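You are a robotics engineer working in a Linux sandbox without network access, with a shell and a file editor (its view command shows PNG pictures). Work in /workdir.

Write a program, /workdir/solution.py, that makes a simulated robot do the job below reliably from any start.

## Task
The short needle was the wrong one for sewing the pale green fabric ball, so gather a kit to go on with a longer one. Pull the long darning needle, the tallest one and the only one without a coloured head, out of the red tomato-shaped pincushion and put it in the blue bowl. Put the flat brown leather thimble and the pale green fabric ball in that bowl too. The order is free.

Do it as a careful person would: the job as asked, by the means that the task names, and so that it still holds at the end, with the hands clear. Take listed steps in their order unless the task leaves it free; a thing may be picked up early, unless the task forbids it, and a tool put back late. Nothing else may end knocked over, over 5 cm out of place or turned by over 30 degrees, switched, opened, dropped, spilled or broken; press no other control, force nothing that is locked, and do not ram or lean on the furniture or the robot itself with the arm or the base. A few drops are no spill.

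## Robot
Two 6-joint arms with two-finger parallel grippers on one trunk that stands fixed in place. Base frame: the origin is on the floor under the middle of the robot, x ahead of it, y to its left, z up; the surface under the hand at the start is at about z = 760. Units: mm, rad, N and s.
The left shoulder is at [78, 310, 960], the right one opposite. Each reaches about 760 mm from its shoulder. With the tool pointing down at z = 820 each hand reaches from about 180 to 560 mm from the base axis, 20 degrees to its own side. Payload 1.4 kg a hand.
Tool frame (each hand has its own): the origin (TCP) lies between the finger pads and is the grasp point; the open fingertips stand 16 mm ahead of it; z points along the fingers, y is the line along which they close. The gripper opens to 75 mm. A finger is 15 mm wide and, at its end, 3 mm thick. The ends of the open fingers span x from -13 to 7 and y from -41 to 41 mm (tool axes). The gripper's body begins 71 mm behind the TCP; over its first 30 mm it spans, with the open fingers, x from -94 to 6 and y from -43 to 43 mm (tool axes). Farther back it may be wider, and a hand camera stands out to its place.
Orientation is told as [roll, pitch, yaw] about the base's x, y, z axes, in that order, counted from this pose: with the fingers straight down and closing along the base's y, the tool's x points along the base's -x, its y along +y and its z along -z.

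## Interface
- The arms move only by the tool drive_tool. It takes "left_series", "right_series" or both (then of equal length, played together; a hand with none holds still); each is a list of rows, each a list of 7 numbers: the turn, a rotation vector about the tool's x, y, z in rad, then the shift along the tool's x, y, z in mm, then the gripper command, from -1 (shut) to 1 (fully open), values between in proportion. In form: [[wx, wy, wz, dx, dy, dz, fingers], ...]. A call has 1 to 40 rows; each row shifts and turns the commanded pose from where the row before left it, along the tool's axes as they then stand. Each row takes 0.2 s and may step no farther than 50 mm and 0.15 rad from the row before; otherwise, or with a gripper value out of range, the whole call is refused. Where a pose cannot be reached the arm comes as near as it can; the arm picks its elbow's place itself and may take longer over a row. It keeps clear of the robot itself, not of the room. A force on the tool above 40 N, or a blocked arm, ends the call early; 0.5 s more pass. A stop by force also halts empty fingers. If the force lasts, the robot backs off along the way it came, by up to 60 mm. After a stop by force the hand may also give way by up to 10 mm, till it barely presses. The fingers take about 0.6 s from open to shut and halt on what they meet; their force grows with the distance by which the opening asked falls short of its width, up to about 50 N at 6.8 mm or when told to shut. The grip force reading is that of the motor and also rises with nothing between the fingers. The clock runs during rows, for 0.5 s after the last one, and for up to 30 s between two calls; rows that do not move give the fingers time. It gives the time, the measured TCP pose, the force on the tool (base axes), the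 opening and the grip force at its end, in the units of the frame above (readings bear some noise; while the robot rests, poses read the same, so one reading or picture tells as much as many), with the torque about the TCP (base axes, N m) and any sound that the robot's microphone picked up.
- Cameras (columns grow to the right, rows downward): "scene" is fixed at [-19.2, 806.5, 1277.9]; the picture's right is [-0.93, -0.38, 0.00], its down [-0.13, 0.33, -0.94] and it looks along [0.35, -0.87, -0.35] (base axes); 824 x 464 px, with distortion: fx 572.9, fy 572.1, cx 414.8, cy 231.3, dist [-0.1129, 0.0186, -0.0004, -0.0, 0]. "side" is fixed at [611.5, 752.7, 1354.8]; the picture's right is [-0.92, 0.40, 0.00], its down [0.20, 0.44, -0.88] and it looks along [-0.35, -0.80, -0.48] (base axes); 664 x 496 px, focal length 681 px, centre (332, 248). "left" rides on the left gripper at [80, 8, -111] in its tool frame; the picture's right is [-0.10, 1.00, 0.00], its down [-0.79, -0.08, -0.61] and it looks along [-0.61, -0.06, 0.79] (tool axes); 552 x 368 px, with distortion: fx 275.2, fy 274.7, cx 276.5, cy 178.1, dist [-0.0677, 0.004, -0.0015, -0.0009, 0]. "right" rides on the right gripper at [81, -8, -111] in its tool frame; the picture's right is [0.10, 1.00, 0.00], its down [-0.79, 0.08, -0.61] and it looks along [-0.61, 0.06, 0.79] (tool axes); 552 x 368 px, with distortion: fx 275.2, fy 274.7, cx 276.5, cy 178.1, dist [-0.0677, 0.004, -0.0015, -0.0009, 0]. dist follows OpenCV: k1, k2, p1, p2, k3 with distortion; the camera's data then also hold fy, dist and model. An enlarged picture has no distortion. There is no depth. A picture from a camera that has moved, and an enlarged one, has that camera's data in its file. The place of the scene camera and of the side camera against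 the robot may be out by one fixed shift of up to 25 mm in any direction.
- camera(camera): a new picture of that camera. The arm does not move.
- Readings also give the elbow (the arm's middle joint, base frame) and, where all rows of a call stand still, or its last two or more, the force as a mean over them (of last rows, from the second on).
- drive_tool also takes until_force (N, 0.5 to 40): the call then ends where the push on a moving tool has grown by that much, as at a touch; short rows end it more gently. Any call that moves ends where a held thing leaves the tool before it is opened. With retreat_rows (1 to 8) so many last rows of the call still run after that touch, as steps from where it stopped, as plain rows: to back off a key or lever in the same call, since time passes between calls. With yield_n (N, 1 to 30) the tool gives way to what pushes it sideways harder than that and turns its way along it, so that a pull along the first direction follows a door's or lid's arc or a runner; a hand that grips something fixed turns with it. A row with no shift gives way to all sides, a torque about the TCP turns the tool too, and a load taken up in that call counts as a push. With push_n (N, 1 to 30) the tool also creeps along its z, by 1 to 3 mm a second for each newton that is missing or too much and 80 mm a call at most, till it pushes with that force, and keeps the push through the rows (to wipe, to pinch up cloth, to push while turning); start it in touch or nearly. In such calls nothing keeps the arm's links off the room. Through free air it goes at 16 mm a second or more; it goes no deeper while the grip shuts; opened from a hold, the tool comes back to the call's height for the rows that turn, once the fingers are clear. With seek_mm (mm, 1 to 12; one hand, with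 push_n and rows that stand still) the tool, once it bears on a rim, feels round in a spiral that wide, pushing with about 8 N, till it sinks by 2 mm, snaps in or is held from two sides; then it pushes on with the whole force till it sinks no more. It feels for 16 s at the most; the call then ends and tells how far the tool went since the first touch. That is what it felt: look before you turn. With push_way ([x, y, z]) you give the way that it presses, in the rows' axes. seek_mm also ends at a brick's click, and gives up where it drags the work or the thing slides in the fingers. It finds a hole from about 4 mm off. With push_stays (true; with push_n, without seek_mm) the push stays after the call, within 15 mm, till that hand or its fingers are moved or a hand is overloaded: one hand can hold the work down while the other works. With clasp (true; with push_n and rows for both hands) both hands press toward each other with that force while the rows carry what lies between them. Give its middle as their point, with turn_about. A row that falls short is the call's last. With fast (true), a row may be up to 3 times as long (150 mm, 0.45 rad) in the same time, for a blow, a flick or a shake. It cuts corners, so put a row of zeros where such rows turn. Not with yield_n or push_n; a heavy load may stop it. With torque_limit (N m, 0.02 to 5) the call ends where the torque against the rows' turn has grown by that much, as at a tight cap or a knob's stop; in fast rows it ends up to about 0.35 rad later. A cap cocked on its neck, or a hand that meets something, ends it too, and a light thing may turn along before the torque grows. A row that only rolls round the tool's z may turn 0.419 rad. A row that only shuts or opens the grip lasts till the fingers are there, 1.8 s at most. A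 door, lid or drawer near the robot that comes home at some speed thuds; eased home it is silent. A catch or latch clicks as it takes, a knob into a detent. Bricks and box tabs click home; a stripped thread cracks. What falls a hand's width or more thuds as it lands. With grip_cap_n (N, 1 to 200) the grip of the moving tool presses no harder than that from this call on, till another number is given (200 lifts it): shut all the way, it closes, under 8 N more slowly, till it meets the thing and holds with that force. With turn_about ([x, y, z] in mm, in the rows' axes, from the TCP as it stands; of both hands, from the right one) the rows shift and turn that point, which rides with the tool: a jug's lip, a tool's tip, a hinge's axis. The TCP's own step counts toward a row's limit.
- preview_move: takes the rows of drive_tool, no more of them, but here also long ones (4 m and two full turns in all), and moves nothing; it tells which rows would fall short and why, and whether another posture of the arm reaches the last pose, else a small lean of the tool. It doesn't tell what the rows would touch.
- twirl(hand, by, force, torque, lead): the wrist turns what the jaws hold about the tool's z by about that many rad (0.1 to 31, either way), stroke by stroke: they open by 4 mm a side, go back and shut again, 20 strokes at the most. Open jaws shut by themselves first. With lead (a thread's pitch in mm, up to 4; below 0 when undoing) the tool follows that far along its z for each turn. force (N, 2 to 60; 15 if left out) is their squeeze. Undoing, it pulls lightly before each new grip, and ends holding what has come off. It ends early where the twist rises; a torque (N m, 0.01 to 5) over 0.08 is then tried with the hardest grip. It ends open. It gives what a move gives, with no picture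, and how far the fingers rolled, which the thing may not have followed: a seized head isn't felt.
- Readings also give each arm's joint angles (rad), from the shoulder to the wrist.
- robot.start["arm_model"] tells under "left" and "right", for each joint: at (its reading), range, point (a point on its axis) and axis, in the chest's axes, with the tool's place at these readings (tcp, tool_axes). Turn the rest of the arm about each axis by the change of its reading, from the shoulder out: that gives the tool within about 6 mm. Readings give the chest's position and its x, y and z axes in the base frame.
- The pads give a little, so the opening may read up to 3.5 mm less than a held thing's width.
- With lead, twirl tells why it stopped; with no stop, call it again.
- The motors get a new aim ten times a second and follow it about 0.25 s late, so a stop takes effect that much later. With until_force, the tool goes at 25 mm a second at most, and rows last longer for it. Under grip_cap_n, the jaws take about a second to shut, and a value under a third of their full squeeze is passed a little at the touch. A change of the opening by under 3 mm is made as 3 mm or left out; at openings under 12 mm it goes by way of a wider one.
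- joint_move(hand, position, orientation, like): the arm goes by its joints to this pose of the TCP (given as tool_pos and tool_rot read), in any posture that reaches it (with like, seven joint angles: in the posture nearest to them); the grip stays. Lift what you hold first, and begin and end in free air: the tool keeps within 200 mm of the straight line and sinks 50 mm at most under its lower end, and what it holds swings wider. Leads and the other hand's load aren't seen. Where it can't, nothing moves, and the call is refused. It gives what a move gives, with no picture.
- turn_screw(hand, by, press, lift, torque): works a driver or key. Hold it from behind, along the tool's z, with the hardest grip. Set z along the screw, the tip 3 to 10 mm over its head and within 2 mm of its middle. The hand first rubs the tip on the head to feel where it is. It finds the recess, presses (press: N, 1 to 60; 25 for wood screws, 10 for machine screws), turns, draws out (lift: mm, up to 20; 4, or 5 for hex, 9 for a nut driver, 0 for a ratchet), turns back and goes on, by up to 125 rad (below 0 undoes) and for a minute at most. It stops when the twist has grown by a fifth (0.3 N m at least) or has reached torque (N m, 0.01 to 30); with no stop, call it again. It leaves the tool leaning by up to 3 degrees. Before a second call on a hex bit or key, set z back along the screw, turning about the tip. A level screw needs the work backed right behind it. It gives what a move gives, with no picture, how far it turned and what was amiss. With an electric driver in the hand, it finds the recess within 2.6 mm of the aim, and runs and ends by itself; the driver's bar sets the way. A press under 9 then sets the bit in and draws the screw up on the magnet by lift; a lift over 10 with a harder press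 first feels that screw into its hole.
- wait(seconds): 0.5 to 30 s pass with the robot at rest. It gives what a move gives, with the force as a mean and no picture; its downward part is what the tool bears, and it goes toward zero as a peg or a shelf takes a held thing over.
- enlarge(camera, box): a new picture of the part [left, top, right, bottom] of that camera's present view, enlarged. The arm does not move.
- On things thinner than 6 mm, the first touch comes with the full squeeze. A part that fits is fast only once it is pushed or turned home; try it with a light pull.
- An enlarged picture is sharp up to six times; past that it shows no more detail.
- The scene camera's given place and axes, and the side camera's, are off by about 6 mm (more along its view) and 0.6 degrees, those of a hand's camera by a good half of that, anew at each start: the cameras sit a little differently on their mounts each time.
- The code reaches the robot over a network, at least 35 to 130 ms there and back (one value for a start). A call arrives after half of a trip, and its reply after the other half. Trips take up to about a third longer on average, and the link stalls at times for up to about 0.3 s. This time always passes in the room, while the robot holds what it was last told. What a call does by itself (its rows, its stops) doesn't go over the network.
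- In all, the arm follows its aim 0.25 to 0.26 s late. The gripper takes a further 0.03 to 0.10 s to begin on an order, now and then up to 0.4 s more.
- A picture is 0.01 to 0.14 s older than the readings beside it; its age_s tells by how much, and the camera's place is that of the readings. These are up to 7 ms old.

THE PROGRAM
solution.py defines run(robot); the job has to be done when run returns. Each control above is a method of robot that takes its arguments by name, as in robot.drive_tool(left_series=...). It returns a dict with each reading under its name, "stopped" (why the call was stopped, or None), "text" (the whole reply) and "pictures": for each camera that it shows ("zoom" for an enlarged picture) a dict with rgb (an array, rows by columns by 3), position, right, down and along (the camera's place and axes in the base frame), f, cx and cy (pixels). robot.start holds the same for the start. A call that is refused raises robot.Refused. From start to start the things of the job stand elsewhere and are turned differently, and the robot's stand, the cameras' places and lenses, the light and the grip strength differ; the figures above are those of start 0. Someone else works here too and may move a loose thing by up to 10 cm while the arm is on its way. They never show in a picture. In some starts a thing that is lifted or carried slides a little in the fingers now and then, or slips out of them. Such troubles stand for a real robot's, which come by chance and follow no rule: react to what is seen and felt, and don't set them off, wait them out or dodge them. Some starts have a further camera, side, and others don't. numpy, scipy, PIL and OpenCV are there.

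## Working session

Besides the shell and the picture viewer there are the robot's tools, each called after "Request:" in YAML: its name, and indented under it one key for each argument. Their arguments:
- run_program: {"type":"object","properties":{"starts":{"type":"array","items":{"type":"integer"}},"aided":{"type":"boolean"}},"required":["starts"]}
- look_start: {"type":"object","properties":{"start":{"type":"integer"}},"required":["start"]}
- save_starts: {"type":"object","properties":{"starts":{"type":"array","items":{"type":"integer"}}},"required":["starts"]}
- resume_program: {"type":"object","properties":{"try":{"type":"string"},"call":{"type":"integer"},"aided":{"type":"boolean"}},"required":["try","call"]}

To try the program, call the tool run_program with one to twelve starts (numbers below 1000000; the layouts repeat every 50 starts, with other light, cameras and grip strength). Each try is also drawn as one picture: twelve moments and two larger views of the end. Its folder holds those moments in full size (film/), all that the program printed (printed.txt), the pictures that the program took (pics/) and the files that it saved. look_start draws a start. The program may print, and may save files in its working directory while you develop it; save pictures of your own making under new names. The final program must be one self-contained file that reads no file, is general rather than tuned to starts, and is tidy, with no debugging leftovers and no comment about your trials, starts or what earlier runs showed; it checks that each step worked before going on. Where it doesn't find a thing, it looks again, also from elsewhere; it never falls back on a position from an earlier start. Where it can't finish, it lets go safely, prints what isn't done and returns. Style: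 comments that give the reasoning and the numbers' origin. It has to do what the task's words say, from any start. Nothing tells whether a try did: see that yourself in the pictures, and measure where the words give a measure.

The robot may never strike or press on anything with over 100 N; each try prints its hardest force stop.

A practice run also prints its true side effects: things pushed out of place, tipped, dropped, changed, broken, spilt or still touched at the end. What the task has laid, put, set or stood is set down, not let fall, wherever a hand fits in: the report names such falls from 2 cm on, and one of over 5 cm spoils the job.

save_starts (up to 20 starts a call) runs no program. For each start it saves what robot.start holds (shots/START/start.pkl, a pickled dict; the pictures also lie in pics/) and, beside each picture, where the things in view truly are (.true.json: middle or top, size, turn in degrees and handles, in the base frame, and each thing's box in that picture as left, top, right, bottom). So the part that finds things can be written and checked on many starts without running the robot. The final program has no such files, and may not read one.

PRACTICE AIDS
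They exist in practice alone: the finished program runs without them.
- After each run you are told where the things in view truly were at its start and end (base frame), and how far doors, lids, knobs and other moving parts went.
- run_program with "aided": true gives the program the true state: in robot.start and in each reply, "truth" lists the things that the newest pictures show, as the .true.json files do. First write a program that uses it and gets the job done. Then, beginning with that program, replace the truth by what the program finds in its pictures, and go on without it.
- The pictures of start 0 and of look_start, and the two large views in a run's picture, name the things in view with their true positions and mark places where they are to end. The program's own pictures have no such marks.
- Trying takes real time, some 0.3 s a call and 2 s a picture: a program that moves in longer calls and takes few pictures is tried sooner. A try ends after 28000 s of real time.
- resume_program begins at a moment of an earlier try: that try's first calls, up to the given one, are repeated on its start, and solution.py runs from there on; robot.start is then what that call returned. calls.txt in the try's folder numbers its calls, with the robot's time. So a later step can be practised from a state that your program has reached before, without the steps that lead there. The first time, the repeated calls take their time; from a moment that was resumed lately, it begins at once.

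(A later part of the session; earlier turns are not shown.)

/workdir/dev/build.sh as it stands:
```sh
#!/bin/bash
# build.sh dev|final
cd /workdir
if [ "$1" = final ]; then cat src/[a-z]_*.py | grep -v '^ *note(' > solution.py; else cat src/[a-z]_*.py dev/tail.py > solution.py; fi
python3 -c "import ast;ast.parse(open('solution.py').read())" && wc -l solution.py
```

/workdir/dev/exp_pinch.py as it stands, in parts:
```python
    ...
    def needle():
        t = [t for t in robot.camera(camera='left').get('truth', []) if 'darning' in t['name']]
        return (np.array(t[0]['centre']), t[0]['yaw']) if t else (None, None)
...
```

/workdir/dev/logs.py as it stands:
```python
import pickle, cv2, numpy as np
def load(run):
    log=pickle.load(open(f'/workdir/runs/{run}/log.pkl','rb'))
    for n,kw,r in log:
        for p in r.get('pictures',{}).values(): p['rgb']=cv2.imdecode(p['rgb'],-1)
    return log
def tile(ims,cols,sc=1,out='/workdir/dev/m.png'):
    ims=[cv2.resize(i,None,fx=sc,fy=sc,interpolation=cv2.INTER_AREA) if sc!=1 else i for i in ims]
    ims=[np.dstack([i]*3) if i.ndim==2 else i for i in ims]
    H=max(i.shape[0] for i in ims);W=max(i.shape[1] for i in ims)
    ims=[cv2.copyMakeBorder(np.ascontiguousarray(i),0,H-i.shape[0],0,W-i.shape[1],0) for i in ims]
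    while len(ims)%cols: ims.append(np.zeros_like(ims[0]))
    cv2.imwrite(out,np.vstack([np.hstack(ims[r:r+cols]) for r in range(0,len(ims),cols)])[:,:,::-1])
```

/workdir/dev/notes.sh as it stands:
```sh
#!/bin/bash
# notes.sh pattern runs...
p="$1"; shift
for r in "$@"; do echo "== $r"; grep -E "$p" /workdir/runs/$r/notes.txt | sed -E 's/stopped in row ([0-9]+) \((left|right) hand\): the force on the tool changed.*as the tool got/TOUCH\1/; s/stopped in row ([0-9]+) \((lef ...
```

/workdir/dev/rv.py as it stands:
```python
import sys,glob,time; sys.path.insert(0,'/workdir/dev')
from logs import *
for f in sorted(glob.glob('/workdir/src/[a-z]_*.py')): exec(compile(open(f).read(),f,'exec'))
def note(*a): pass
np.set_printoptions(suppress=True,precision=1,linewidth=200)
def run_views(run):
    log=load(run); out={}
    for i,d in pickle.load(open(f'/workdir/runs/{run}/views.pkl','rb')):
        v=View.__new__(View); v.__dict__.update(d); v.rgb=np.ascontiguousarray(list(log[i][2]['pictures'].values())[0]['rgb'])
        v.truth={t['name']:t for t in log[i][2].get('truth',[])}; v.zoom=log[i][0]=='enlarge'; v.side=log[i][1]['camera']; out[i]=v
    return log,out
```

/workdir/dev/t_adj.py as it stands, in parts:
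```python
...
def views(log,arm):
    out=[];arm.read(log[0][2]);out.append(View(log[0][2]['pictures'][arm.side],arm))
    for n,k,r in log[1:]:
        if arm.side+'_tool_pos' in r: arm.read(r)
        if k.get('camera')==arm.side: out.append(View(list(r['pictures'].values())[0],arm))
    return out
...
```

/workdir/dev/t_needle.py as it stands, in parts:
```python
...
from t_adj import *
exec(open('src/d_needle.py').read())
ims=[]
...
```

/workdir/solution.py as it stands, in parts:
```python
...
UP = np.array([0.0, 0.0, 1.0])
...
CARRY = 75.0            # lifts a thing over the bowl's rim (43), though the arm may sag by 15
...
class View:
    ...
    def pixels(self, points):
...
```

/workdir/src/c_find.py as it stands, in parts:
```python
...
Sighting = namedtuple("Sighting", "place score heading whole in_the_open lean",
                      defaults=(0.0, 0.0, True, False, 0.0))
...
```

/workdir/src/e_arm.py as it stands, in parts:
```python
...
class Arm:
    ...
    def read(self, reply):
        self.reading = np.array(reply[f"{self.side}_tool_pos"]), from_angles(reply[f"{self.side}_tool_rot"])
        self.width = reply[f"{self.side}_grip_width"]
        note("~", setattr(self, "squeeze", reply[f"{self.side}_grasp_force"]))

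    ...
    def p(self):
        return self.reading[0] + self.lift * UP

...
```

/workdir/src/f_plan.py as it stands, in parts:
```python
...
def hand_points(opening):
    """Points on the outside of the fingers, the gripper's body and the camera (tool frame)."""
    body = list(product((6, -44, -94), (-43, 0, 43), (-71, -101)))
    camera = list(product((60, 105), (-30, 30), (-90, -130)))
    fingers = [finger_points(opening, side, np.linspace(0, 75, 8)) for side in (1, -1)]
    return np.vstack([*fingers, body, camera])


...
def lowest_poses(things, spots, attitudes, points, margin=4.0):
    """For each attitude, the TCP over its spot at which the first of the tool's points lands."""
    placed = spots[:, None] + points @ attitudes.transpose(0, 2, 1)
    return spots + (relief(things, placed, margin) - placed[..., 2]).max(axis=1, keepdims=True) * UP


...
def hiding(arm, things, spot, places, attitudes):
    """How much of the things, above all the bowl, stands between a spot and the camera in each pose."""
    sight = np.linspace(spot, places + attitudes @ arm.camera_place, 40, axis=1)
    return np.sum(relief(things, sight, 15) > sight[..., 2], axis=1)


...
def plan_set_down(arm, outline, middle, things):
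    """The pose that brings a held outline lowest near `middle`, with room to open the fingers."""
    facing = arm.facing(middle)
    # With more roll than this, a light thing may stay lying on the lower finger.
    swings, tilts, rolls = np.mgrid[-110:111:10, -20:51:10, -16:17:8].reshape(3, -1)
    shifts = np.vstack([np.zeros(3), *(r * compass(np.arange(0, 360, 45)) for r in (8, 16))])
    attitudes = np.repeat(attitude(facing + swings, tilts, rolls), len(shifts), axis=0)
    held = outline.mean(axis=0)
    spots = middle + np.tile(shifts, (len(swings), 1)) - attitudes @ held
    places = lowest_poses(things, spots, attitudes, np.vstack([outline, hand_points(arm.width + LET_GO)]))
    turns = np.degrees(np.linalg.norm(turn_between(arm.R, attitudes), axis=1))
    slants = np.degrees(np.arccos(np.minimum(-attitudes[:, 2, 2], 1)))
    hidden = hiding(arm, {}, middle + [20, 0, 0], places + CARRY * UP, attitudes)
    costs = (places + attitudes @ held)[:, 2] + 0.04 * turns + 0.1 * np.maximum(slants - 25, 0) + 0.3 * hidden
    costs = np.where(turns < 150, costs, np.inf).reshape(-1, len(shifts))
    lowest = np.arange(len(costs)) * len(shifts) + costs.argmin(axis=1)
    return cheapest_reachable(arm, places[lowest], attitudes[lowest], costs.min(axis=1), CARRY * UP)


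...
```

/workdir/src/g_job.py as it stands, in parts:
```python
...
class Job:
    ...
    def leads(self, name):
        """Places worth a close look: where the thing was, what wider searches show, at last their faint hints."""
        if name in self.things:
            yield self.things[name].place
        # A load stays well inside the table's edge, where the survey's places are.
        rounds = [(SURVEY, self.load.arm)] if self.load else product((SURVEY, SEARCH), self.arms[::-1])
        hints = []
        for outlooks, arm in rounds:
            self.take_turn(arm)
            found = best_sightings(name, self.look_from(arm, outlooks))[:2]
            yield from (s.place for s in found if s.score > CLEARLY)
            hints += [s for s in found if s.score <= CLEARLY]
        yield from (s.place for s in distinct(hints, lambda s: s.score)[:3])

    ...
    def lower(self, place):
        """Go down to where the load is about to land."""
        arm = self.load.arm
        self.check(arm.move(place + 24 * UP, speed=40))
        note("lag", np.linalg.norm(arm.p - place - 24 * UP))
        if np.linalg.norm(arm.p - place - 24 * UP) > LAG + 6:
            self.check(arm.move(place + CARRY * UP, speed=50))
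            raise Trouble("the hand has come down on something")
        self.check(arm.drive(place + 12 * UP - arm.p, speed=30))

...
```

View /workdir/runs/051_start145/film.png

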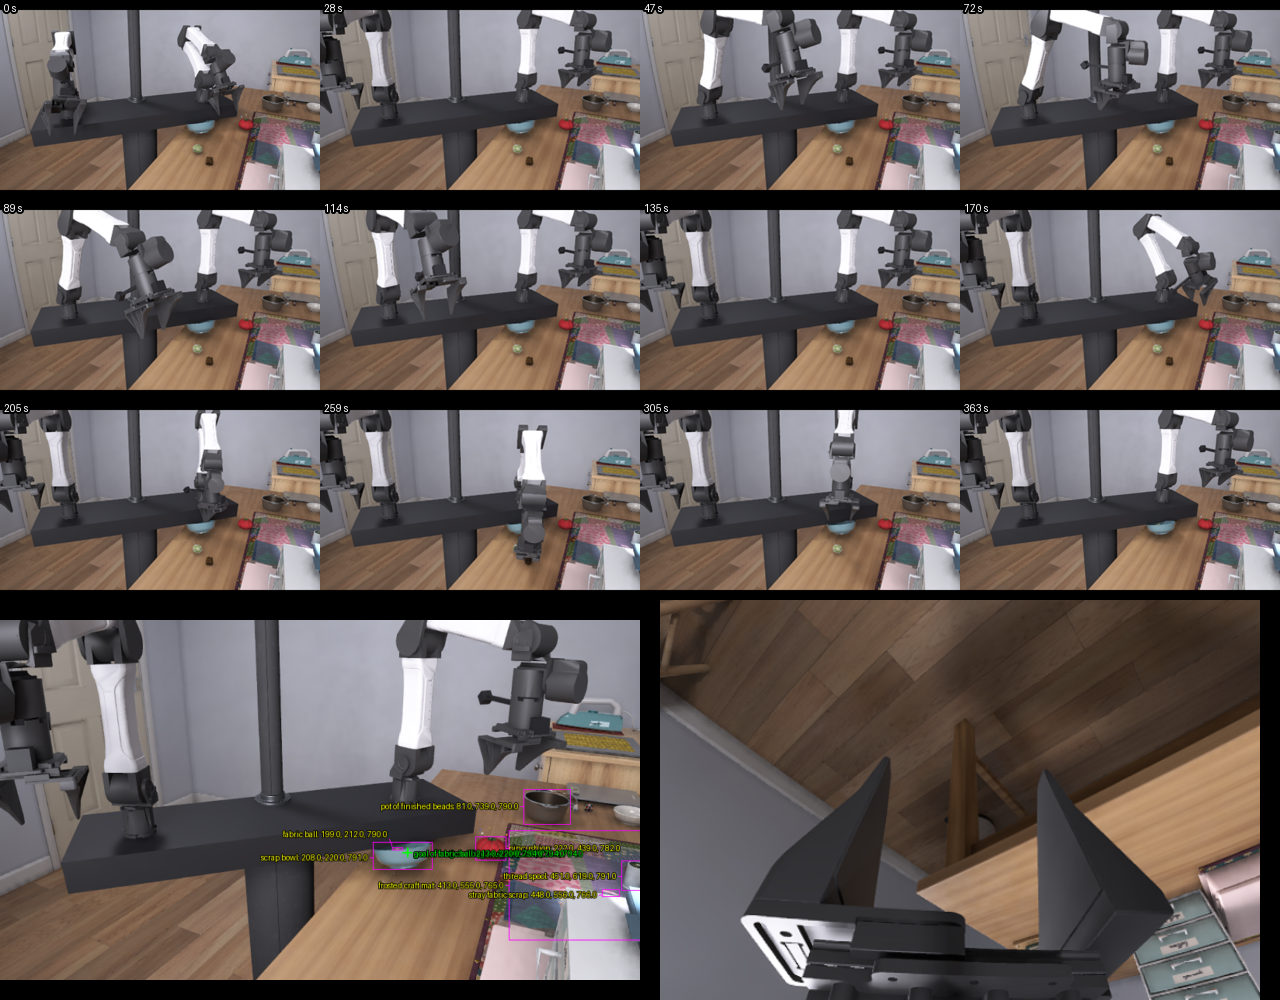

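```bash
cd /workdir; dev/notes.sh '!!|TROUBLE|lag|down|bowl shows|rim|touch' 051_start45 051_start145 051_start195 | cut -c1-110 | grep -v "set down" | head -80
```

```text
== 051_start45
[1] !!  (right hand out of reach, approached as far as the arm can)
[5] !!  (left hand out of reach, approached as far as the arm can)
[136] rim [ 1.3  0.6 -2.6]
[137] lag 3.46
[140] bowl shows 49 47
[141] down needle [-1.6 -0.   1.9] middle z 781.99 0.00 46.40
[146] !!  (left hand out of reach, approached as far as the arm can)
[172] touch thimble [-1.6  1.2 -3.7]
[180] rim [ 3.2 -0.2 -0.3]
[181] lag 7.66
[184] bowl shows 23 18
[185] down thimble [-0.7 -0.1  2. ] middle z 786.86 18.50 17.30
[188] !!  (left hand out of reach, approached as far as the arm can)
[213] touch ball [ 0.3  0.3 -1.1]
[221] rim [ 1.9 -0.  -4.4]
[222] lag 4.66
[225] bowl shows 21 21
[226] down ball [ 3.5 -0.1  2.9] middle z 795.22 23.80 16.40
== 051_start145
[1] !!  (right hand out of reach, approached as far as the arm can)
[5] !!  (left hand out of reach, approached as far as the arm can)
[133] rim [1.4 0.1 1.1]
[134] lag 3.06
[137] bowl shows 43 43
[138] down needle [1.2 0.1 3. ] middle z 786.58 0.00 42.30
[143] !!  (left hand out of reach, approached as far as the arm can)
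[169] touch thimble [ 0.8 -1.   1.5]
[178] !!  (left hand out of reach, approached as far as the arm can)
[186] rim [ 0.  -0.1  0. ]
[187] lag 6.51
[190] bowl shows 95 77
[191] down thimble [-0.2 -0.6  1.3] middle z 788.42 19.00 16.70
[216] touch ball [-0.2 -2.  -0.5]
[224] rim [ 2.9  0.7 -2.9]
[225] lag 7.61
[228] bowl shows 19 19
[229] down ball [-0.2  0.4  2.4] middle z 795.08 23.80 16.80
[232] !!  (left hand out of reach, approached as far as the arm can)
== 051_start195
[1] !!  (right hand out of reach, approached as far as the arm can)
[5] !!  (left hand out of reach, approached as far as the arm can)
[115] !!  (left hand out of reach, approached as far as the arm can)
[136] rim [ 2.3  0.6 -1.3]
[137] lag 8.33
[140] bowl shows 35 35
[141] down needle [0.5 1.2 2.5] middle z 783.77 0.00 46.40
[146] !!  (left hand out of reach, approached as far as the arm can)
[172] touch thimble [-1.7  1.2 -1. ]
[180] rim [ 4.7  1.1 -7.4]
[181] lag 8.09
[184] bowl shows 19 12
[185] down thimble [-0.3 -0.1  1.1] middle z 781.10 18.50 17.50
[188] !!  (left hand out of reach, approached as far as the arm can)
[215] touch ball [ 0.3 -0.  -8.2]
[231] touch ball [-1.3 -1.1 -0.2]
[239] rim [ 3.2  0.  -4.4]
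[240] lag 5.55
[243] bowl shows 23 23
[244] down ball [ 1.1 -0.2  3.2] middle z 794.55 23.30 18.20
[247] !!  (left hand out of reach, approached as far as the arm can)
```

Request:
run_program:
  starts: [300,301,302,303,304,305,306,307,308,309,310,311]

```text
start 300: the program ran to its end; ended at 199 s after 138 calls; force stops 0; side effects: none; picture: runs/052_start300/film.png
truly, at the start (base frame, mm): scrap bowl middle [335.0, -7.0, 782.0], turned -139.0 degrees; leather thimble middle [412.0, -169.0, 766.0], turned -18.0 degrees; fabric ball middle [330.0, -130.0, 775.0], turned -90.0 degrees; finished fabric bead middle [555.0, 479.0, 777.0], turned -90.0 degrees; pot of finished beads middle [580.0, 465.0, 790.0], turned 10.0 degrees; finished fabric bead middle [580.0, 436.0, 777.0], turned -90.0 degrees; finished fabric bead middle [580.0, 465.0, 777.0], turned -90.0 degrees; finished fabric bead middle [580.0, 493.0, 777.0], turned -90.0 degrees; finished fabric bead middle [605.0, 451.0, 777.0], turned -90.0 degrees; bail of the pot of finished beads middle [630.0, 474.0, 822.0], turned to -0.0 degrees (shut 0.0, open 165.0); finished fabric bead middle [605.0, 479.0, 777.0], turned -90.0 degrees; pincushion middle [470.0, 150.0, 782.0], turned 90.0 degrees; sewing box lid middle [641.0, -281.0, 813.0], turned to -0.0 degrees (shut 0.0, open 93.0); sewing box middle [642.0, -281.0, 785.0], turned -91.0 degrees; stray fabric scrap middle [634.0, -9.0, 766.0], its own corners [[628.0, 5.0, 766.0], [627.0, -17.0, 766.0], [639.0, -18.0, 766.0], [640.0, -7.0, 766.0]], 100% lying open; fabric scrap middle [680.0, -76.0, 766.0], its own corners [[677.0, -71.0, 766.0], [675.0, -81.0, 766.0], [682.0, -84.0, 766.0], [685.0, -70.0, 767.0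]], 100% lying open
truly, at the end (base frame, mm): long darning needle middle [339.0, -1.0, 767.0], turned -102.0 degrees; scrap bowl middle [335.0, -6.0, 782.0], turned -141.0 degrees; leather thimble middle [334.0, 2.0, 774.0], turned 3.0 degrees; fabric ball middle [323.0, -24.0, 783.0], turned -63.0 degrees; glass-headed pin middle [450.0, 143.0, 804.0], turned 34.0 degrees; finished fabric bead middle [555.0, 479.0, 777.0], turned -90.0 degrees; pot of finished beads middle [580.0, 465.0, 790.0], turned 10.0 degrees; pincushion middle [467.0, 154.0, 782.0], turned 94.0 degrees; glass-headed pin middle [465.0, 131.0, 802.0], turned 86.0 degrees; glass-headed pin middle [481.0, 140.0, 804.0], turned 137.0 degrees; finished fabric bead middle [580.0, 493.0, 777.0], turned -90.0 degrees; bail of the pot of finished beads middle [630.0, 474.0, 822.0], turned to -0.0 degrees (shut 0.0, open 165.0); top drawer of the notions chest middle [681.0, -460.0, 945.0], slid to 0.0 (shut 0.0, open 140.0); sewing box lid middle [641.0, -281.0, 813.0], turned to -0.0 degrees (shut 0.0, open 93.0); second drawer of the notions chest middle [681.0, -460.0, 889.0], slid to 0.0 (shut 0.0, open 140.0); thread spool middle [568.0, -640.0, 797.0], turned -90.0 degrees
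truly, parts that move: bail of the pot of finished beads turns from 0 (shut) to 165 (open) degrees: -0 at the start, -0 to -0 on the way, -0 at the end; sewing box lid turns from 0 (shut) to 93 (open) degrees: -0 at the start, -0 to -0 on the way, -0 at the end; top drawer of the notions chest slides from 0 (shut) to 140 (open) mm: 0 at the start, 0 to 0 on the way, 0 at the end; second drawer of the notions chest slides from 0 (shut) to 140 (open) mm: 0 at the start, 0 to 0 on the way, 0 at the end; lid of the recipe box turns from 0 (shut) to 110 (open) degrees: -0 at the start, -0 to -0 on the way, -0 at the end; third drawer of the notions chest slides from 0 (shut) to 140 (open) mm: 0 at the start, 0 to 0 on the way, 0 at the end
All three things are in the bowl.

start 301: the program ran to its end; ended at 222 s after 148 calls; force stops 0; side effects: none; picture: runs/052_start301/film.png
truly, at the start (base frame, mm): scrap bowl middle [432.0, 76.0, 782.0], turned -63.0 degrees; leather thimble middle [422.0, -135.0, 766.0], turned 132.0 degrees; fabric ball middle [430.0, -80.0, 775.0], turned -90.0 degrees
truly, at the end (base frame, mm): long darning needle middle [437.0, 77.0, 767.0], turned -159.0 degrees; scrap bowl middle [432.0, 76.0, 782.0], turned -63.0 degrees; leather thimble middle [433.0, 86.0, 774.0], turned 130.0 degrees; fabric ball middle [419.0, 62.0, 782.0], turned -93.0 degrees; glass-headed pin middle [545.0, 214.0, 802.0], turned -17.0 degrees; glass-headed pin middle [560.0, 226.0, 804.0], turned -68.0 degrees; glass-headed pin middle [551.0, 195.0, 804.0], turned 34.0 degrees; glass-headed pin middle [566.0, 183.0, 802.0], turned 86.0 degrees; pincushion middle [568.0, 207.0, 782.0], turned 94.0 degrees; glass-headed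 pin middle [591.0, 210.0, 802.0], turned -171.0 degrees; glass-headed pin middle [582.0, 193.0, 804.0], turned 137.0 degrees
truly, parts that move: sewing box lid turns from 0 (shut) to 93 (open) degrees: -0 at the start, -0 to -0 on the way, -0 at the end
All three things are in the bowl.

start 302: the program ran to its end; ended at 210 s after 144 calls; force stops 0; side effects: none; picture: runs/052_start302/film.png
truly, at the start (base frame, mm): scrap bowl middle [403.0, 94.0, 782.0], turned 48.0 degrees; leather thimble middle [490.0, -228.0, 766.0], turned -144.0 degrees; fabric ball middle [430.0, -80.0, 775.0], turned -90.0 degrees
truly, at the end (base frame, mm): long darning needle middle [402.0, 91.0, 767.0], turned -148.0 degrees; scrap bowl middle [403.0, 94.0, 782.0], turned 48.0 degrees; leather thimble middle [402.0, 107.0, 775.0], turned 127.0 degrees; fabric ball middle [396.0, 74.0, 783.0], turned -160.0 degrees; glass-headed pin middle [544.0, 210.0, 802.0], turned -16.0 degrees; glass-headed pin middle [559.0, 222.0, 804.0], turned -68.0 degrees; glass-headed pin middle [550.0, 191.0, 804.0], turned 35.0 degrees; glass-headed pin middle [565.0, 180.0, 802.0], turned 87.0 degrees; pincushion middle [567.0, 203.0, 782.0], turned 95.0 degrees; glass-headed pin middle [589.0, 207.0, 802.0], turned -170.0 degrees; glass-headed pin middle [581.0, 189.0, 804.0], turned 138.0 degrees
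truly, parts that move: sewing box lid turns from 0 (shut) to 93 (open) degrees: -0 at the start, -0 to -0 on the way, -0 at the end; second drawer of the notions chest slides from 0 (shut) to 140 (open) mm: 0 at the start, 0 to 0 on the way, 0 at the end; third drawer of the notions chest slides from 0 (shut) to 140 (open) mm: 0 at the start, 0 to 0 on the way, 0 at the end; top drawer of the notions chest slides from 0 (shut) to 140 (open) mm: 0 at the start, 0 to 0 on the way, 0 at the end; bottom drawer of the notions chest slides from 0 (shut) to 140 (open) mm: 0 at the start, 0 to 0 on the way, 0 at the end; lid of the recipe box turns from 0 (shut) to 110 (open) degrees: -0 at the start, -0 to -0 on the way, -0 at the end
All three things are in the bowl.

start 303: the program ran to its end; ended at 196 s after 137 calls; force stops 0; side effects: none; picture: runs/052_start303/film.png
truly, at the start (base frame, mm): scrap bowl middle [409.0, 14.0, 782.0], turned -96.0 degrees; leather thimble middle [454.0, -257.0, 766.0], turned 66.0 degrees; fabric ball middle [430.0, -130.0, 775.0], turned -90.0 degrees; finished fabric bead middle [655.0, 479.0, 777.0], turned -90.0 degrees
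truly, at the end (base frame, mm): long darning needle middle [413.0, 12.0, 767.0], turned -143.0 degrees; scrap bowl middle [409.0, 14.0, 782.0], turned -96.0 degrees; leather thimble middle [411.0, 18.0, 774.0], turned 113.0 degrees; fabric ball middle [390.0, 3.0, 783.0], turned -87.0 degrees; glass-headed pin middle [544.0, 161.0, 802.0], turned -16.0 degrees; glass-headed pin middle [559.0, 173.0, 804.0], turned -67.0 degrees; glass-headed pin middle [550.0, 142.0, 804.0], turned 36.0 degrees; pincushion middle [567.0, 154.0, 782.0], turned 96.0 degrees; glass-headed pin middle [566.0, 131.0, 802.0], turned 87.0 degrees; glass-headed pin middle [590.0, 158.0, 802.0], turned -170.0 degrees; finished fabric bead middle [655.0, 479.0, 777.0], turned -90.0 degrees; glass-headed pin middle [582.0, 141.0, 804.0], turned 139.0 degrees
truly, parts that move: bail of the pot of finished beads turns from 0 (shut) to 165 (open) degrees: -0 at the start, -0 to -0 on the way, -0 at the end; sewing box lid turns from 0 (shut) to 93 (open) degrees: -0 at the start, -0 to -0 on the way, -0 at the end; second drawer of the notions chest slides from 0 (shut) to 140 (open) mm: 0 at the start, 0 to 0 on the way, 0 at the end; third drawer of the notions chest slides from 0 (shut) to 140 (open) mm: 0 at the start, 0 to 0 on the way, 0 at the end; top drawer of the notions chest slides from 0 (shut) to 140 (open) mm: 0 at the start, 0 to 0 on the way, 0 at the end; bottom drawer of the notions chest slides from 0 (shut) to 140 (open) mm: 0 at the start, 0 to 0 on the way, 0 at the end; lid of the recipe box turns from 0 (shut) to 110 (open) degrees: -0 at the start, -0 to -0 on the way, -0 at the end
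All three things are in the bowl.

start 304: the program ran to its end; ended at 244 s after 155 calls; force stops 0; side effects: none; picture: runs/052_start304/film.png
truly, at the start (base frame, mm): scrap bowl middle [488.0, -6.0, 782.0], turned 92.0 degrees; leather thimble middle [551.0, -184.0, 766.0], turned -97.0 degrees; fabric ball middle [430.0, -130.0, 775.0], turned -90.0 degrees; pincushion middle [570.0, 150.0, 782.0], turned 90.0 degrees
truly, at the end (base frame, mm): long darning needle middle [492.0, -8.0, 767.0], turned -125.0 degrees; scrap bowl middle [488.0, -6.0, 782.0], turned 92.0 degrees; leather thimble middle [498.0, -12.0, 774.0], turned -76.0 degrees; fabric ball middle [475.0, -17.0, 782.0], turned -89.0 degrees; glass-headed pin middle [541.0, 162.0, 802.0], turned -19.0 degrees; glass-headed pin middle [556.0, 173.0, 804.0], turned -70.0 degrees; glass-headed pin middle [546.0, 143.0, 804.0], turned 33.0 degrees; pincushion middle [564.0, 154.0, 782.0], turned 93.0 degrees; glass-headed pin middle [561.0, 131.0, 802.0], turned 84.0 degrees; glass-headed pin middle [586.0, 157.0, 802.0], turned -173.0 degrees; glass-headed pin middle [578.0, 140.0, 804.0], turned 136.0 degrees
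truly, parts that move: sewing box lid turns from 0 (shut) to 93 (open) degrees: -0 at the start, -0 to -0 on the way, -0 at the end; bail of the small aluminium pot turns from 0 (shut) to 165 (open) degrees: -0 at the start, -0 to -0 on the way, -0 at the end
All three things are in the bowl.

start 305: the program ran to its end; ended at 246 s after 169 calls; force stops 0; side effects: none; picture: runs/052_start305/film.png
truly, at the start (base frame, mm): scrap bowl middle [439.0, 84.0, 782.0], turned -121.0 degrees; leather thimble middle [568.0, -128.0, 766.0], turned -1.0 degrees; fabric ball middle [430.0, -130.0, 775.0], turned -90.0 degrees; pincushion middle [570.0, 150.0, 782.0], turned 90.0 degrees
truly, at the end (base frame, mm): long darning needle middle [439.0, 85.0, 767.0], turned -152.0 degrees; scrap bowl middle [439.0, 84.0, 782.0], turned -121.0 degrees; leather thimble middle [436.0, 87.0, 775.0], turned 5.0 degrees; fabric ball middle [464.0, 81.0, 785.0], turned -129.0 degrees; glass-headed pin middle [546.0, 159.0, 802.0], turned -17.0 degrees; glass-headed pin middle [561.0, 171.0, 804.0], turned -69.0 degrees; glass-headed pin middle [551.0, 141.0, 804.0], turned 34.0 degrees; pincushion middle [569.0, 152.0, 782.0], turned 94.0 degrees; glass-headed pin middle [592.0, 156.0, 802.0], turned -171.0 degrees
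truly, parts that move: bail of the pot of finished beads turns from 0 (shut) to 165 (open) degrees: -0 at the start, -0 to -0 on the way, -0 at the end; sewing box lid turns from 0 (shut) to 93 (open) degrees: -0 at the start, -0 to -0 on the way, -0 at the end; bail of the small aluminium pot turns from 0 (shut) to 165 (open) degrees: -0 at the start, -0 to -0 on the way, -0 at the end
All three things are in the bowl.

start 306: the program ran to its end; ended at 228 s after 153 calls; force stops 0; side effects: none; picture: runs/052_start306/film.png
truly, at the start (base frame, mm): scrap bowl middle [321.0, 62.0, 782.0], turned 65.0 degrees; leather thimble middle [494.0, -127.0, 766.0], turned -56.0 degrees; fabric ball middle [380.0, -80.0, 775.0], turned -90.0 degrees; pot of finished beads middle [630.0, 515.0, 790.0], turned 10.0 degrees; finished fabric bead middle [630.0, 515.0, 777.0], turned -90.0 degrees; pincushion middle [520.0, 200.0, 782.0], turned 90.0 degrees; finished fabric bead middle [630.0, 543.0, 777.0], turned -90.0 degrees
truly, at the end (base frame, mm): long darning needle middle [324.0, 57.0, 767.0], turned -149.0 degrees; scrap bowl middle [321.0, 62.0, 782.0], turned 64.0 degrees; leather thimble middle [322.0, 55.0, 774.0], turned -41.0 degrees; fabric ball middle [323.0, 86.0, 784.0], turned -79.0 degrees; glass-headed pin middle [494.0, 211.0, 802.0], turned -18.0 degrees; glass-headed pin middle [499.0, 192.0, 804.0], turned 33.0 degrees; glass-headed pin middle [514.0, 180.0, 802.0], turned 85.0 degrees; pincushion middle [517.0, 203.0, 782.0], turned 93.0 degrees; glass-headed pin middle [540.0, 206.0, 802.0], turned -173.0 degrees; glass-headed pin middle [531.0, 189.0, 804.0], turned 136.0 degrees; pot of finished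 beads middle [630.0, 515.0, 790.0], turned 10.0 degrees
truly, parts that move: sewing box lid turns from 0 (shut) to 93 (open) degrees: -0 at the start, -0 to -0 on the way, -0 at the end
All three things are in the bowl.

start 307: the program ran to its end; ended at 200 s after 141 calls; force stops 0; side effects: none; picture: runs/052_start307/film.png
truly, at the start (base frame, mm): scrap bowl middle [359.0, -20.0, 782.0], turned 24.0 degrees; leather thimble middle [451.0, -211.0, 766.0], turned -135.0 degrees; fabric ball middle [380.0, -180.0, 775.0], turned -90.0 degrees; pot of finished beads middle [630.0, 415.0, 790.0], turned 10.0 degrees; finished fabric bead middle [630.0, 415.0, 777.0], turned -90.0 degrees; finished fabric bead middle [630.0, 443.0, 777.0], turned -90.0 degrees; finished fabric bead middle [630.0, 386.0, 777.0], turned -90.0 degrees; sewing box lid middle [691.0, -331.0, 813.0], turned to -0.0 degrees (shut 0.0, open 93.0); finished fabric bead middle [655.0, 429.0, 777.0], turned -90.0 degrees; finished fabric bead middle [655.0, 400.0, 777.0], turned -90.0 degrees; bail of the pot of finished beads middle [680.0, 424.0, 822.0], turned to -0.0 degrees (shut 0.0, open 165.0); pincushion middle [520.0, 100.0, 782.0], turned 90.0 degrees; sewing box middle [692.0, -331.0, 785.0], turned -91.0 degrees
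truly, at the end (base frame, mm): long darning needle middle [361.0, -27.0, 767.0], turned -141.0 degrees; scrap bowl middle [359.0, -20.0, 782.0], turned 24.0 degrees; leather thimble middle [353.0, -20.0, 773.0], turned -137.0 degrees; fabric ball middle [377.0, -27.0, 784.0], turned -139.0 degrees; glass-headed pin middle [508.0, 126.0, 804.0], turned -70.0 degrees; glass-headed pin middle [492.0, 114.0, 802.0], turned -18.0 degrees; pot of finished beads middle [630.0, 415.0, 790.0], turned 10.0 degrees; glass-headed pin middle [497.0, 96.0, 804.0], turned 33.0 degrees; glass-headed pin middle [538.0, 110.0, 802.0], turned -173.0 degrees; pincushion middle [515.0, 107.0, 782.0], turned 93.0 degrees; glass-headed pin middle [512.0, 84.0, 802.0], turned 85.0 degrees; glass-headed pin middle [529.0, 93.0, 804.0], turned 136.0 degrees; bail of the pot of finished beads middle [680.0, 424.0, 822.0], turned to -0.0 degrees (shut 0.0, open 165.0)
truly, parts that move: sewing box lid turns from 0 (shut) to 93 (open) degrees: -0 at the start, -0 to -0 on the way, -0 at the end; bail of the pot of finished beads turns from 0 (shut) to 165 (open) degrees: -0 at the start, -0 to -0 on the way, -0 at the end
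All three things are in the bowl.

start 308: the program ran to its end; ended at 201 s after 142 calls; force stops 0; side effects: none; picture: runs/052_start308/film.png
truly, at the start (base frame, mm): scrap bowl middle [338.0, 52.0, 782.0], turned -6.0 degrees; leather thimble middle [462.0, -179.0, 766.0], turned -20.0 degrees; fabric ball middle [330.0, -80.0, 775.0], turned -90.0 degrees; finished fabric bead middle [555.0, 529.0, 777.0], turned -90.0 degrees; pot of finished beads middle [580.0, 515.0, 790.0], turned 10.0 degrees; finished fabric bead middle [580.0, 486.0, 777.0], turned -90.0 degrees; finished fabric bead middle [580.0, 515.0, 777.0], turned -90.0 degrees; finished fabric bead middle [580.0, 543.0, 777.0], turned -90.0 degrees; pincushion middle [470.0, 200.0, 782.0], turned 90.0 degrees; finished fabric bead middle [605.0, 501.0, 777.0], turned -90.0 degrees; bail of the pot of finished beads middle [630.0, 524.0, 822.0], turned to -0.0 degrees (shut 0.0, open 165.0); finished fabric bead middle [605.0, 529.0, 777.0], turned -90.0 degrees
truly, at the end (base frame, mm): long darning needle middle [335.0, 49.0, 767.0], turned -149.0 degrees; scrap bowl middle [338.0, 52.0, 782.0], turned -6.0 degrees; leather thimble middle [332.0, 59.0, 774.0], turned -13.0 degrees; fabric ball middle [362.0, 52.0, 785.0], turned -126.0 degrees; glass-headed pin middle [444.0, 211.0, 802.0], turned -19.0 degrees; glass-headed pin middle [449.0, 192.0, 804.0], turned 33.0 degrees; glass-headed pin middle [490.0, 206.0, 802.0], turned -173.0 degrees; glass-headed pin middle [464.0, 180.0, 802.0], turned 84.0 degrees; pincushion middle [467.0, 203.0, 782.0], turned 93.0 degrees; glass-headed pin middle [481.0, 189.0, 804.0], turned 136.0 degrees; finished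 fabric bead middle [555.0, 529.0, 777.0], turned -90.0 degrees; pot of finished beads middle [580.0, 515.0, 790.0], turned 10.0 degrees; finished fabric bead middle [580.0, 515.0, 777.0], turned -90.0 degrees; finished fabric bead middle [580.0, 543.0, 777.0], turned -90.0 degrees; bail of the pot of finished beads middle [630.0, 524.0, 822.0], turned to -0.0 degrees (shut 0.0, open 165.0); finished fabric bead middle [605.0, 529.0, 777.0], turned -90.0 degrees
truly, parts that move: bail of the pot of finished beads turns from 0 (shut) to 165 (open) degrees: -0 at the start, -0 to -0 on the way, -0 at the end; top drawer of the notions chest slides from 0 (shut) to 140 (open) mm: 0 at the start, 0 to 0 on the way, 0 at the end; second drawer of the notions chest slides from 0 (shut) to 140 (open) mm: 0 at the start, 0 to 0 on the way, 0 at the end; lid of the recipe box turns from 0 (shut) to 110 (open) degrees: -0 at the start, -0 to -0 on the way, -0 at the end; third drawer of the notions chest slides from 0 (shut) to 140 (open) mm: 0 at the start, 0 to 0 on the way, 0 at the end; sewing box lid turns from 0 (shut) to 93 (open) degrees: -0 at the start, -0 to -0 on the way, -0 at the end
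All three things are in the bowl.

start 309: the program ran to its end; ended at 215 s after 154 calls; force stops 0; side effects: long darning needle was let fall 2 cm into its place; picture: runs/052_start309/film.png
truly, at the start (base frame, mm): scrap bowl middle [367.0, 63.0, 782.0], turned 70.0 degrees; leather thimble middle [445.0, -80.0, 766.0], turned 73.0 degrees; fabric ball middle [380.0, -80.0, 775.0], turned -90.0 degrees; pincushion middle [520.0, 200.0, 782.0], turned 90.0 degrees; pot of finished beads middle [630.0, 515.0, 790.0], turned 10.0 degrees; finished fabric bead middle [630.0, 515.0, 777.0], turned -90.0 degrees; finished fabric bead middle [630.0, 543.0, 777.0], turned -90.0 degrees
truly, at the end (base frame, mm): long darning needle middle [368.0, 60.0, 767.0], turned -145.0 degrees; scrap bowl middle [367.0, 63.0, 782.0], turned 70.0 degrees; leather thimble middle [379.0, 59.0, 774.0], turned 70.0 degrees; fabric ball middle [362.0, 81.0, 783.0], turned 13.0 degrees; glass-headed pin middle [493.0, 210.0, 802.0], turned -14.0 degrees; glass-headed pin middle [507.0, 222.0, 804.0], turned -66.0 degrees; glass-headed pin middle [499.0, 191.0, 804.0], turned 37.0 degrees; glass-headed pin middle [515.0, 180.0, 802.0], turned 89.0 degrees; glass-headed pin middle [538.0, 208.0, 802.0], turned -168.0 degrees; pincushion middle [516.0, 204.0, 782.0], turned 97.0 degrees; glass-headed pin middle [531.0, 191.0, 804.0], turned 140.0 degrees; pot of finished beads middle [630.0, 515.0, 790.0], turned 10.0 degrees; finished fabric bead middle [630.0, 543.0, 777.0], turned -90.0 degrees
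truly, parts that move: bail of the pot of finished beads turns from 0 (shut) to 165 (open) degrees: -0 at the start, -0 to -0 on the way, -0 at the end; sewing box lid turns from 0 (shut) to 93 (open) degrees: -0 at the start, -0 to -0 on the way, -0 at the end; bail of the small aluminium pot turns from 0 (shut) to 165 (open) degrees: -0 at the start, -0 to -0 on the way, -0 at the end
All three things are in the bowl.

start 310: the program ran to its end; ended at 215 s after 151 calls; force stops 0; side effects: none; picture: runs/052_start310/film.png
truly, at the start (base frame, mm): scrap bowl middle [427.0, -2.0, 782.0], turned 96.0 degrees; leather thimble middle [543.0, -142.0, 766.0], turned -88.0 degrees; fabric ball middle [430.0, -130.0, 775.0], turned -90.0 degrees
truly, at the end (base frame, mm): long darning needle middle [426.0, -5.0, 767.0], turned -119.0 degrees; scrap bowl middle [430.0, -1.0, 782.0], turned 103.0 degrees; leather thimble middle [436.0, -7.0, 774.0], turned -83.0 degrees; fabric ball middle [407.0, -2.0, 782.0], turned -84.0 degrees; glass-headed pin middle [546.0, 159.0, 802.0], turned -17.0 degrees; glass-headed pin middle [552.0, 141.0, 804.0], turned 35.0 degrees; pincushion middle [569.0, 152.0, 782.0], turned 95.0 degrees; glass-headed pin middle [567.0, 129.0, 802.0], turned 86.0 degrees; glass-headed pin middle [592.0, 156.0, 802.0], turned -171.0 degrees
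truly, parts that move: sewing box lid turns from 0 (shut) to 93 (open) degrees: -0 at the start, -0 to -0 on the way, -0 at the end
All three things are in the bowl.

start 311: the program ran to its end; ended at 199 s after 138 calls; force stops 0; side effects: none; picture: runs/052_start311/film.png
truly, at the start (base frame, mm): scrap bowl middle [446.0, 20.0, 782.0], turned -101.0 degrees; leather thimble middle [510.0, -236.0, 766.0], turned 96.0 degrees; fabric ball middle [430.0, -180.0, 775.0], turned -90.0 degrees; finished fabric bead middle [655.0, 429.0, 777.0], turned -90.0 degrees; finished fabric bead middle [655.0, 401.0, 777.0], turned -90.0 degrees; pot of finished beads middle [680.0, 415.0, 790.0], turned 10.0 degrees
truly, at the end (base frame, mm): long darning needle middle [449.0, 13.0, 767.0], turned -137.0 degrees; scrap bowl middle [446.0, 20.0, 782.0], turned -101.0 degrees; leather thimble middle [442.0, 26.0, 774.0], turned 106.0 degrees; fabric ball middle [468.0, 22.0, 783.0], turned -119.0 degrees; glass-headed pin middle [546.0, 111.0, 802.0], turned -17.0 degrees; glass-headed pin middle [561.0, 123.0, 804.0], turned -69.0 degrees; finished fabric bead middle [655.0, 401.0, 777.0], turned -90.0 degrees; finished fabric bead middle [655.0, 429.0, 777.0], turned -90.0 degrees
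truly, parts that move: bail of the pot of finished beads turns from 0 (shut) to 165 (open) degrees: -0 at the start, -0 to -0 on the way, -0 at the end; sewing box lid turns from 0 (shut) to 93 (open) degrees: -0 at the start, -0 to -0 on the way, -0 at the end; bail of the small aluminium pot turns from 0 (shut) to 165 (open) degrees: -0 at the start, -0 to -0 on the way, -0 at the end; second drawer of the notions chest slides from 0 (shut) to 140 (open) mm: 0 at the start, 0 to 0 on the way, 0 at the end
All three things are in the bowl.
```

```bash
cd /workdir; grep -h " lag " runs/052_*/notes.txt | awk '{print $3}' | sort -n | tr '\n' ' '; echo; grep -H "down needle" runs/052_*/notes.txt | sed 's/runs.052_start//; s/.notes.txt//' | cut -c1-110; grep -H '!!\|TROUBLE\|sound' runs/052_*/notes.txt | sed 's/runs.052_start//; s/.notes.txt//' | cut -c1-140
```

```text
3.32 3.88 3.91 4.08 4.24 4.31 4.38 4.43 4.65 4.83 4.96 5.13 5.34 5.44 5.81 5.90 6.11 6.11 6.21 6.28 6.46 6.47 6.63 7.00 7.08 7.18 7.40 7.49 7.64 7.91 8.07 8.11 8.23 8.27 8.64 8.93 
300:[35] set down needle [ 9.9 22.7 -7.5] axes z [ 0.3 -0.1 -1. ] x [-0.5 -0.9 -0. ]
300:[40] down needle [-0.4 -0.3  0.5] middle z 781.31 0.00 45.80
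301:[35] set down needle [23.1 10.7 -7.3] axes z [ 0.1 -0.1 -1. ] x [-0.9 -0.5 -0. ]
301:[40] down needle [-0.2 -0.4  0.7] middle z 781.63 0.00 43.50
302:[35] set down needle [ 19.5  11.3 -10.2] axes z [-0.1 -0.1 -1. ] x [-0.9 -0.5  0.2]
302:[40] down needle [-0.3 -0.4  1.6] middle z 781.57 0.00 43.40
303:[35] set down needle [25.2  9.2 -6.4] axes z [ 0.1 -0.1 -1. ] x [-0.9 -0.4 -0. ]
303:[40] down needle [ 0.1 -0.1  4.1] middle z 785.13 0.00 54.90
304:[35] set down needle [ 8.6 24.6 -7.1] axes z [ 0.2 -0.  -1. ] x [-0.3 -1.  -0. ]
304:[40] down needle [ 0.9 -0.8  1.9] middle z 783.20 0.00 48.60
305:[35] set down needle [24.  11.3 -6.9] axes z [ 0.1 -0.1 -1. ] x [-0.9 -0.5 -0. ]
305:[40] down needle [ 1.1 -1.2  1.4] middle z 782.17 0.00 47.90
306:[35] set down needle [22.2 12.5 -6.9] axes z [ 0.1 -0.2 -1. ] x [-0.9 -0.5 -0. ]
306:[40] down needle [-0.7 -0.7  1.7] middle z 782.61 0.00 43.00
307:[35] set down needle [24.9  9.7 -6.2] axes z [ 0.1 -0.1 -1. ] x [-0.9 -0.4 -0. ]
307:[40] down needle [0.  0.2 0.1] middle z 781.04 0.00 53.60
308:[36] set down needle [ 18.3   9.8 -10.2] axes z [-0.1 -0.1 -1. ] x [-0.9 -0.5  0.2]
308:[41] down needle [0.1 0.5 0.3] middle z 780.68 0.00 55.00
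309:[35] set down needle [ 16.1  14.6 -10.2] axes z [-0.1 -0.1 -1. ] x [-0.7 -0.7  0.2]
309:[40] down needle [ 0.7 -0.7  1.2] middle z 781.44 0.00 53.60
310:[38] set down needle [ 11.   19.9 -10.2] axes z [-0.1 -0.2 -1. ] x [-0.5 -0.9  0.2]
310:[43] down needle [-0.1 -0.5  0.6] middle z 781.03 0.00 46.90
311:[35] set down needle [21.6 14.2 -6.7] axes z [ 0.2 -0.2 -1. ] x [-0.8 -0.6 -0. ]
311:[40] down needle [ 1.  -1.2  3.3] middle z 784.37 0.00 54.20
```

```bash
cd /workdir; cat > dev/t_fall.py <<'E'
import sys,glob,re,pickle,numpy as np
for run in sorted(sum((glob.glob('runs/'+g) for g in sys.argv[1:]),[])):
    log=pickle.load(open(run+'/log.pkl','rb')); N=open(run+'/notes.txt').read()
    m=re.search(r'\[(\d+)\] down needle.*middle z (\S+)',N)
    if not m: continue
    j,z=int(m[1]),float(m[2]); side='left' if 'left_series' in log[j][1] else 'right'
    out=[]
    for i in range(j-6,j+5):
        T=[t for t in log[i][2].get('truth',[]) if 'darning' in t['name']]
        if T and log[i][2]['pictures']: out.append((i-j,round(T[0]['centre'][2]+(log[j][2][side+'_tool_pos'][2]-log[i][2][side+'_tool_pos'][2] if i<j else 0),1),T[0].get('foot_top_z')))
    print(run[5:],z,out)
E
python3 dev/t_fall.py '03[789]_*' '051_*'
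```

```text
Traceback (most recent call last):
  File "/workdir/dev/t_fall.py", line 10, in <module>
    if T and log[i][2]['pictures']: out.append((i-j,round(T[0]['centre'][2]+(log[j][2][side+'_tool_pos'][2]-log[i][2][side+'_tool_pos'][2] if i<j else 0),1),T[0].get('foot_top_z')))
                                                                                                            ~~~~~~~~~^^^^^^^^^^^^^^^^^^
KeyError: 'left_tool_pos'
```

```bash
cd /workdir; sed -i "s/log\[i\]\[2\]\[side+'_tool_pos'\]\[2\] if i<j/log[i-1][2][side+'_tool_pos'][2] if i<j/" dev/t_fall.py; python3 dev/t_fall.py '03[789]_*' '051_*'
```

```text
038_start70 782.45 [(-5, 782.4, [834.0, 865.0]), (-1, 782.6, [777.0, 807.0]), (3, 767.0, [767.0, 768.0])]
038_start71 781.04 [(-5, 781.3, [829.0, 852.0]), (-1, 781.9, [781.0, 804.0]), (3, 767.0, [767.0, 768.0])]
038_start72 781.36 [(-5, 784.2, [838.0, 865.0]), (-1, 786.4, [787.0, 808.0]), (3, 767.0, [767.0, 768.0])]
038_start73 781.39 [(-5, 786.7, [841.0, 861.0]), (-1, 786.5, [787.0, 809.0]), (3, 767.0, [767.0, 768.0])]
038_start74 782.94 [(-5, 786.6, [831.0, 863.0]), (-1, 787.4, [782.0, 813.0]), (3, 767.0, [767.0, 768.0])]
038_start75 780.12 [(-5, 784.0, [839.0, 859.0]), (-1, 785.4, [787.0, 806.0]), (3, 768.0, [767.0, 768.0])]
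038_start76 780.86 [(-5, 785.0, [841.0, 870.0]), (-1, 784.6, [783.0, 813.0]), (3, 767.0, [767.0, 768.0])]
038_start77 782.76 [(-5, 780.1, [819.0, 850.0]), (-1, 781.7, [778.0, 808.0]), (3, 767.0, [767.0, 768.0])]
038_start78 782.77 [(-5, 777.8, [830.0, 853.0]), (-1, 778.1, [778.0, 800.0]), (3, 767.0, [767.0, 768.0])]
038_start79 782.09 [(-5, 778.7, [823.0, 843.0]), (-1, 778.6, [779.0, 798.0]), (3, 767.0, [767.0, 768.0])]
039_start100 780.17 [(-5, 785.7, [831.0, 850.0]), (-1, 786.8, [790.0, 808.0]), (3, 767.0, [767.0, 768.0])]
039_start101 781.84 [(-5, 780.2, [832.0, 861.0]), (-1, 780.9, [778.0, 807.0]), (3, 767.0, [767.0, 768.0])]
039_start104 781.15 [(-5, 784.2, [830.0, 856.0]), (-1, 787.1, [790.0, 811.0]), (3, 767.0, [767.0, 768.0])]
039_start105 781.92 [(-5, 779.5, [829.0, 858.0]), (-1, 780.7, [778.0, 807.0]), (3, 767.0, [767.0, 768.0])]
039_start110 783.49 [(-5, 778.4, [816.0, 839.0]), (-1, 779.4, [777.0, 800.0]), (3, 768.0, [767.0, 769.0])]
039_start112 782.15 [(-5, 786.1, [828.0, 853.0]), (-1, 787.0, [786.0, 810.0]), (3, 767.0, [767.0, 768.0])]
051_start145 786.58 [(-5, 783.4, [867.0, 901.0]), (-1, 784.2, [776.0, 810.0])]
051_start195 783.77 [(-5, 783.6, [865.0, 900.0]), (-1, 783.4, [775.0, 810.0])]
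051_start45 781.99 [(-5, 778.1, [857.0, 902.0]), (-1, 777.7, [768.0, 814.0])]
```

```bash
cd /workdir; cat > dev/t_slack.py <<'E'
import sys; sys.path.insert(0,'/workdir/dev')
from rv import *
import re
for run in sorted(glob.glob('runs/052_*')):
    N=open(run+'/notes.txt').read()
    m=re.search(r'set down needle \[(.*?)\] axes z \[(.*?)\] x \[(.*?)\]',N); off=np.array(m[1].split(),float)
    j=int(re.search(r'\[(\d+)\] down needle',N)[1]); V=pickle.load(open(run+'/views.pkl','rb'))
    R=[d['tool'] for i,d in V if i<=j][-1]
    bowl=Sighting(np.array([400,0,803.])); p=bowl.place+off
    for margin in (4,0):
        low=lowest_poses({'bowl':bowl},p[None],R[None],hand_points(14.),margin)[0]
        print(run[5:],margin,round(p[2]-low[2],1),end='  ')
    print()
E
python3 dev/t_slack.py
```

```text
052_start300 4 0.3  052_start300 0 6.1  
052_start301 4 3.7  052_start301 0 6.5  
052_start302 4 0.5  052_start302 0 0.5  
052_start303 4 1.3  052_start303 0 8.7  
052_start304 4 2.2  052_start304 0 7.8  
052_start305 4 2.0  052_start305 0 8.5  
052_start306 4 0.4  052_start306 0 7.0  
052_start307 4 1.6  052_start307 0 9.0  
052_start308 4 0.3  052_start308 0 0.3  
052_start309 4 0.4  052_start309 0 0.4  
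052_start310 4 -0.2  052_start310 0 -0.2  
052_start311 4 0.5  052_start311 0 7.4  
```

```bash
cd /workdir; dev/build.sh final; awk 'length>112{print FILENAME":"FNR": "length}' solution.py; python3 -m pyflakes solution.py 2>&1 | head; python3 - <<'E'
import ast,re,collections
src=open('/workdir/solution.py').read(); t=ast.parse(src)
names=collections.Counter(re.findall(r'[A-Za-z_]\w*',src))
defs=set()
for n in ast.walk(t):
    if isinstance(n,(ast.FunctionDef,ast.ClassDef)): defs.add(n.name)
for n in t.body:
    if isinstance(n,ast.Assign):
        for x in ast.walk(n.targets[0]):
            if isinstance(x,ast.Name): defs.add(x.id)
    if isinstance(n,(ast.Import,ast.ImportFrom)):
        for a in n.names: defs.add(a.asname or a.name)
print('unused',[d for d in defs if names[d]<2])
for f in ast.walk(t):
    if isinstance(f,ast.FunctionDef):
        st={x.id for x in ast.walk(f) if isinstance(x,ast.Name) and isinstance(x.ctx,ast.Store)}|{a.arg for a in f.args.args}
        ld={x.id for x in ast.walk(f) if isinstance(x,ast.Name) and isinstance(x.ctx,ast.Load)}
        u=st-ld-{'_','self'}
        if u: print(f.name,'unused locals',u)
        sh=st&{d for d in defs if any(isinstance(n,(ast.FunctionDef,ast.ClassDef)) and n.name==d for n in t.body)}
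        if sh: print(f.name,'shadows',sh)
E
grep -n "note\|start\b\|trial\|run " solution.py | head -30
```

```text
1561 solution.py
solution.py:1232: 114
python3.13: No module named pyflakes
unused []
along shadows {'run'}
91:def turn_between(start, end):
93:    return Rotation.from_matrix(end @ np.swapaxes(start, -1, -2)).as_rotvec()
660:        run = pixels[..., -1:, :] - pixels[..., :1, :]
760:        self.read(robot.start)
763:        self.first_picture = picture = robot.start["pictures"][side]
768:        model, chest = robot.start["arm_model"][side], np.array(robot.start["chest position"])
1102:    clearness = [find_shaft(view, start, start + shaft, arm.R[:, 1], play=3)[0] for start in roots]
1173:        """Measure the errors of the camera's mount and of the readings, and note what is in view."""
```

```bash
cd /workdir; python3 - <<'E'
p='src/g_job.py'; s=open(p).read()
s=s.replace('''"""Places worth a close look: where the thing was, what wider searches show, at last their faint hints."""''','''"""Places worth a close look: where the thing was, what wider searches show, then faint hints."""''')
s=s.replace('''        """Go down to where the load is about to land."""''','''        """Go down to where the load is about to land; a hand that stays behind has met something."""''')
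open(p,'w').write(s)
p='src/d_needle.py'; s=open(p).read()
s=s.replace('''        run = pixels[..., -1:, :] - pixels[..., :1, :]
        direction = np.round(np.arctan2(run[..., 1], run[..., 0]) / np.pi * self.DIRECTIONS) % self.DIRECTIONS
''','''        way = pixels[..., -1:, :] - pixels[..., :1, :]
        direction = np.round(np.arctan2(way[..., 1], way[..., 0]) / np.pi * self.DIRECTIONS) % self.DIRECTIONS
''')
open(p,'w').write(s)
p='src/f_plan.py'; s=open(p).read()
s=s.replace('''    hidden = hiding(arm, {}, middle + [20, 0, 0], places + CARRY * UP, attitudes)
''','''    # The robot's plate may hide the bowl's near side, but must leave the rest in view.
    hidden = hiding(arm, {}, middle + [20, 0, 0], places + CARRY * UP, attitudes)
''')
open(p,'w').write(s)
E
dev/build.sh final; awk 'length>112{print FILENAME":"FNR": "length}' solution.py; cp -r src dev/src_053; cp solution.py dev/solution_053.py; grep -n "open(\|pickle\|print(" solution.py
```

```text
1562 solution.py
78:        print(f"{step}: {trouble}")
1539:                print(f"{name}, attempt {attempt + 1}: {trouble}")
1562:    print(f"Not in the bowl: {', '.join(missing)}." if missing else "All three things are in the bowl.")
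```

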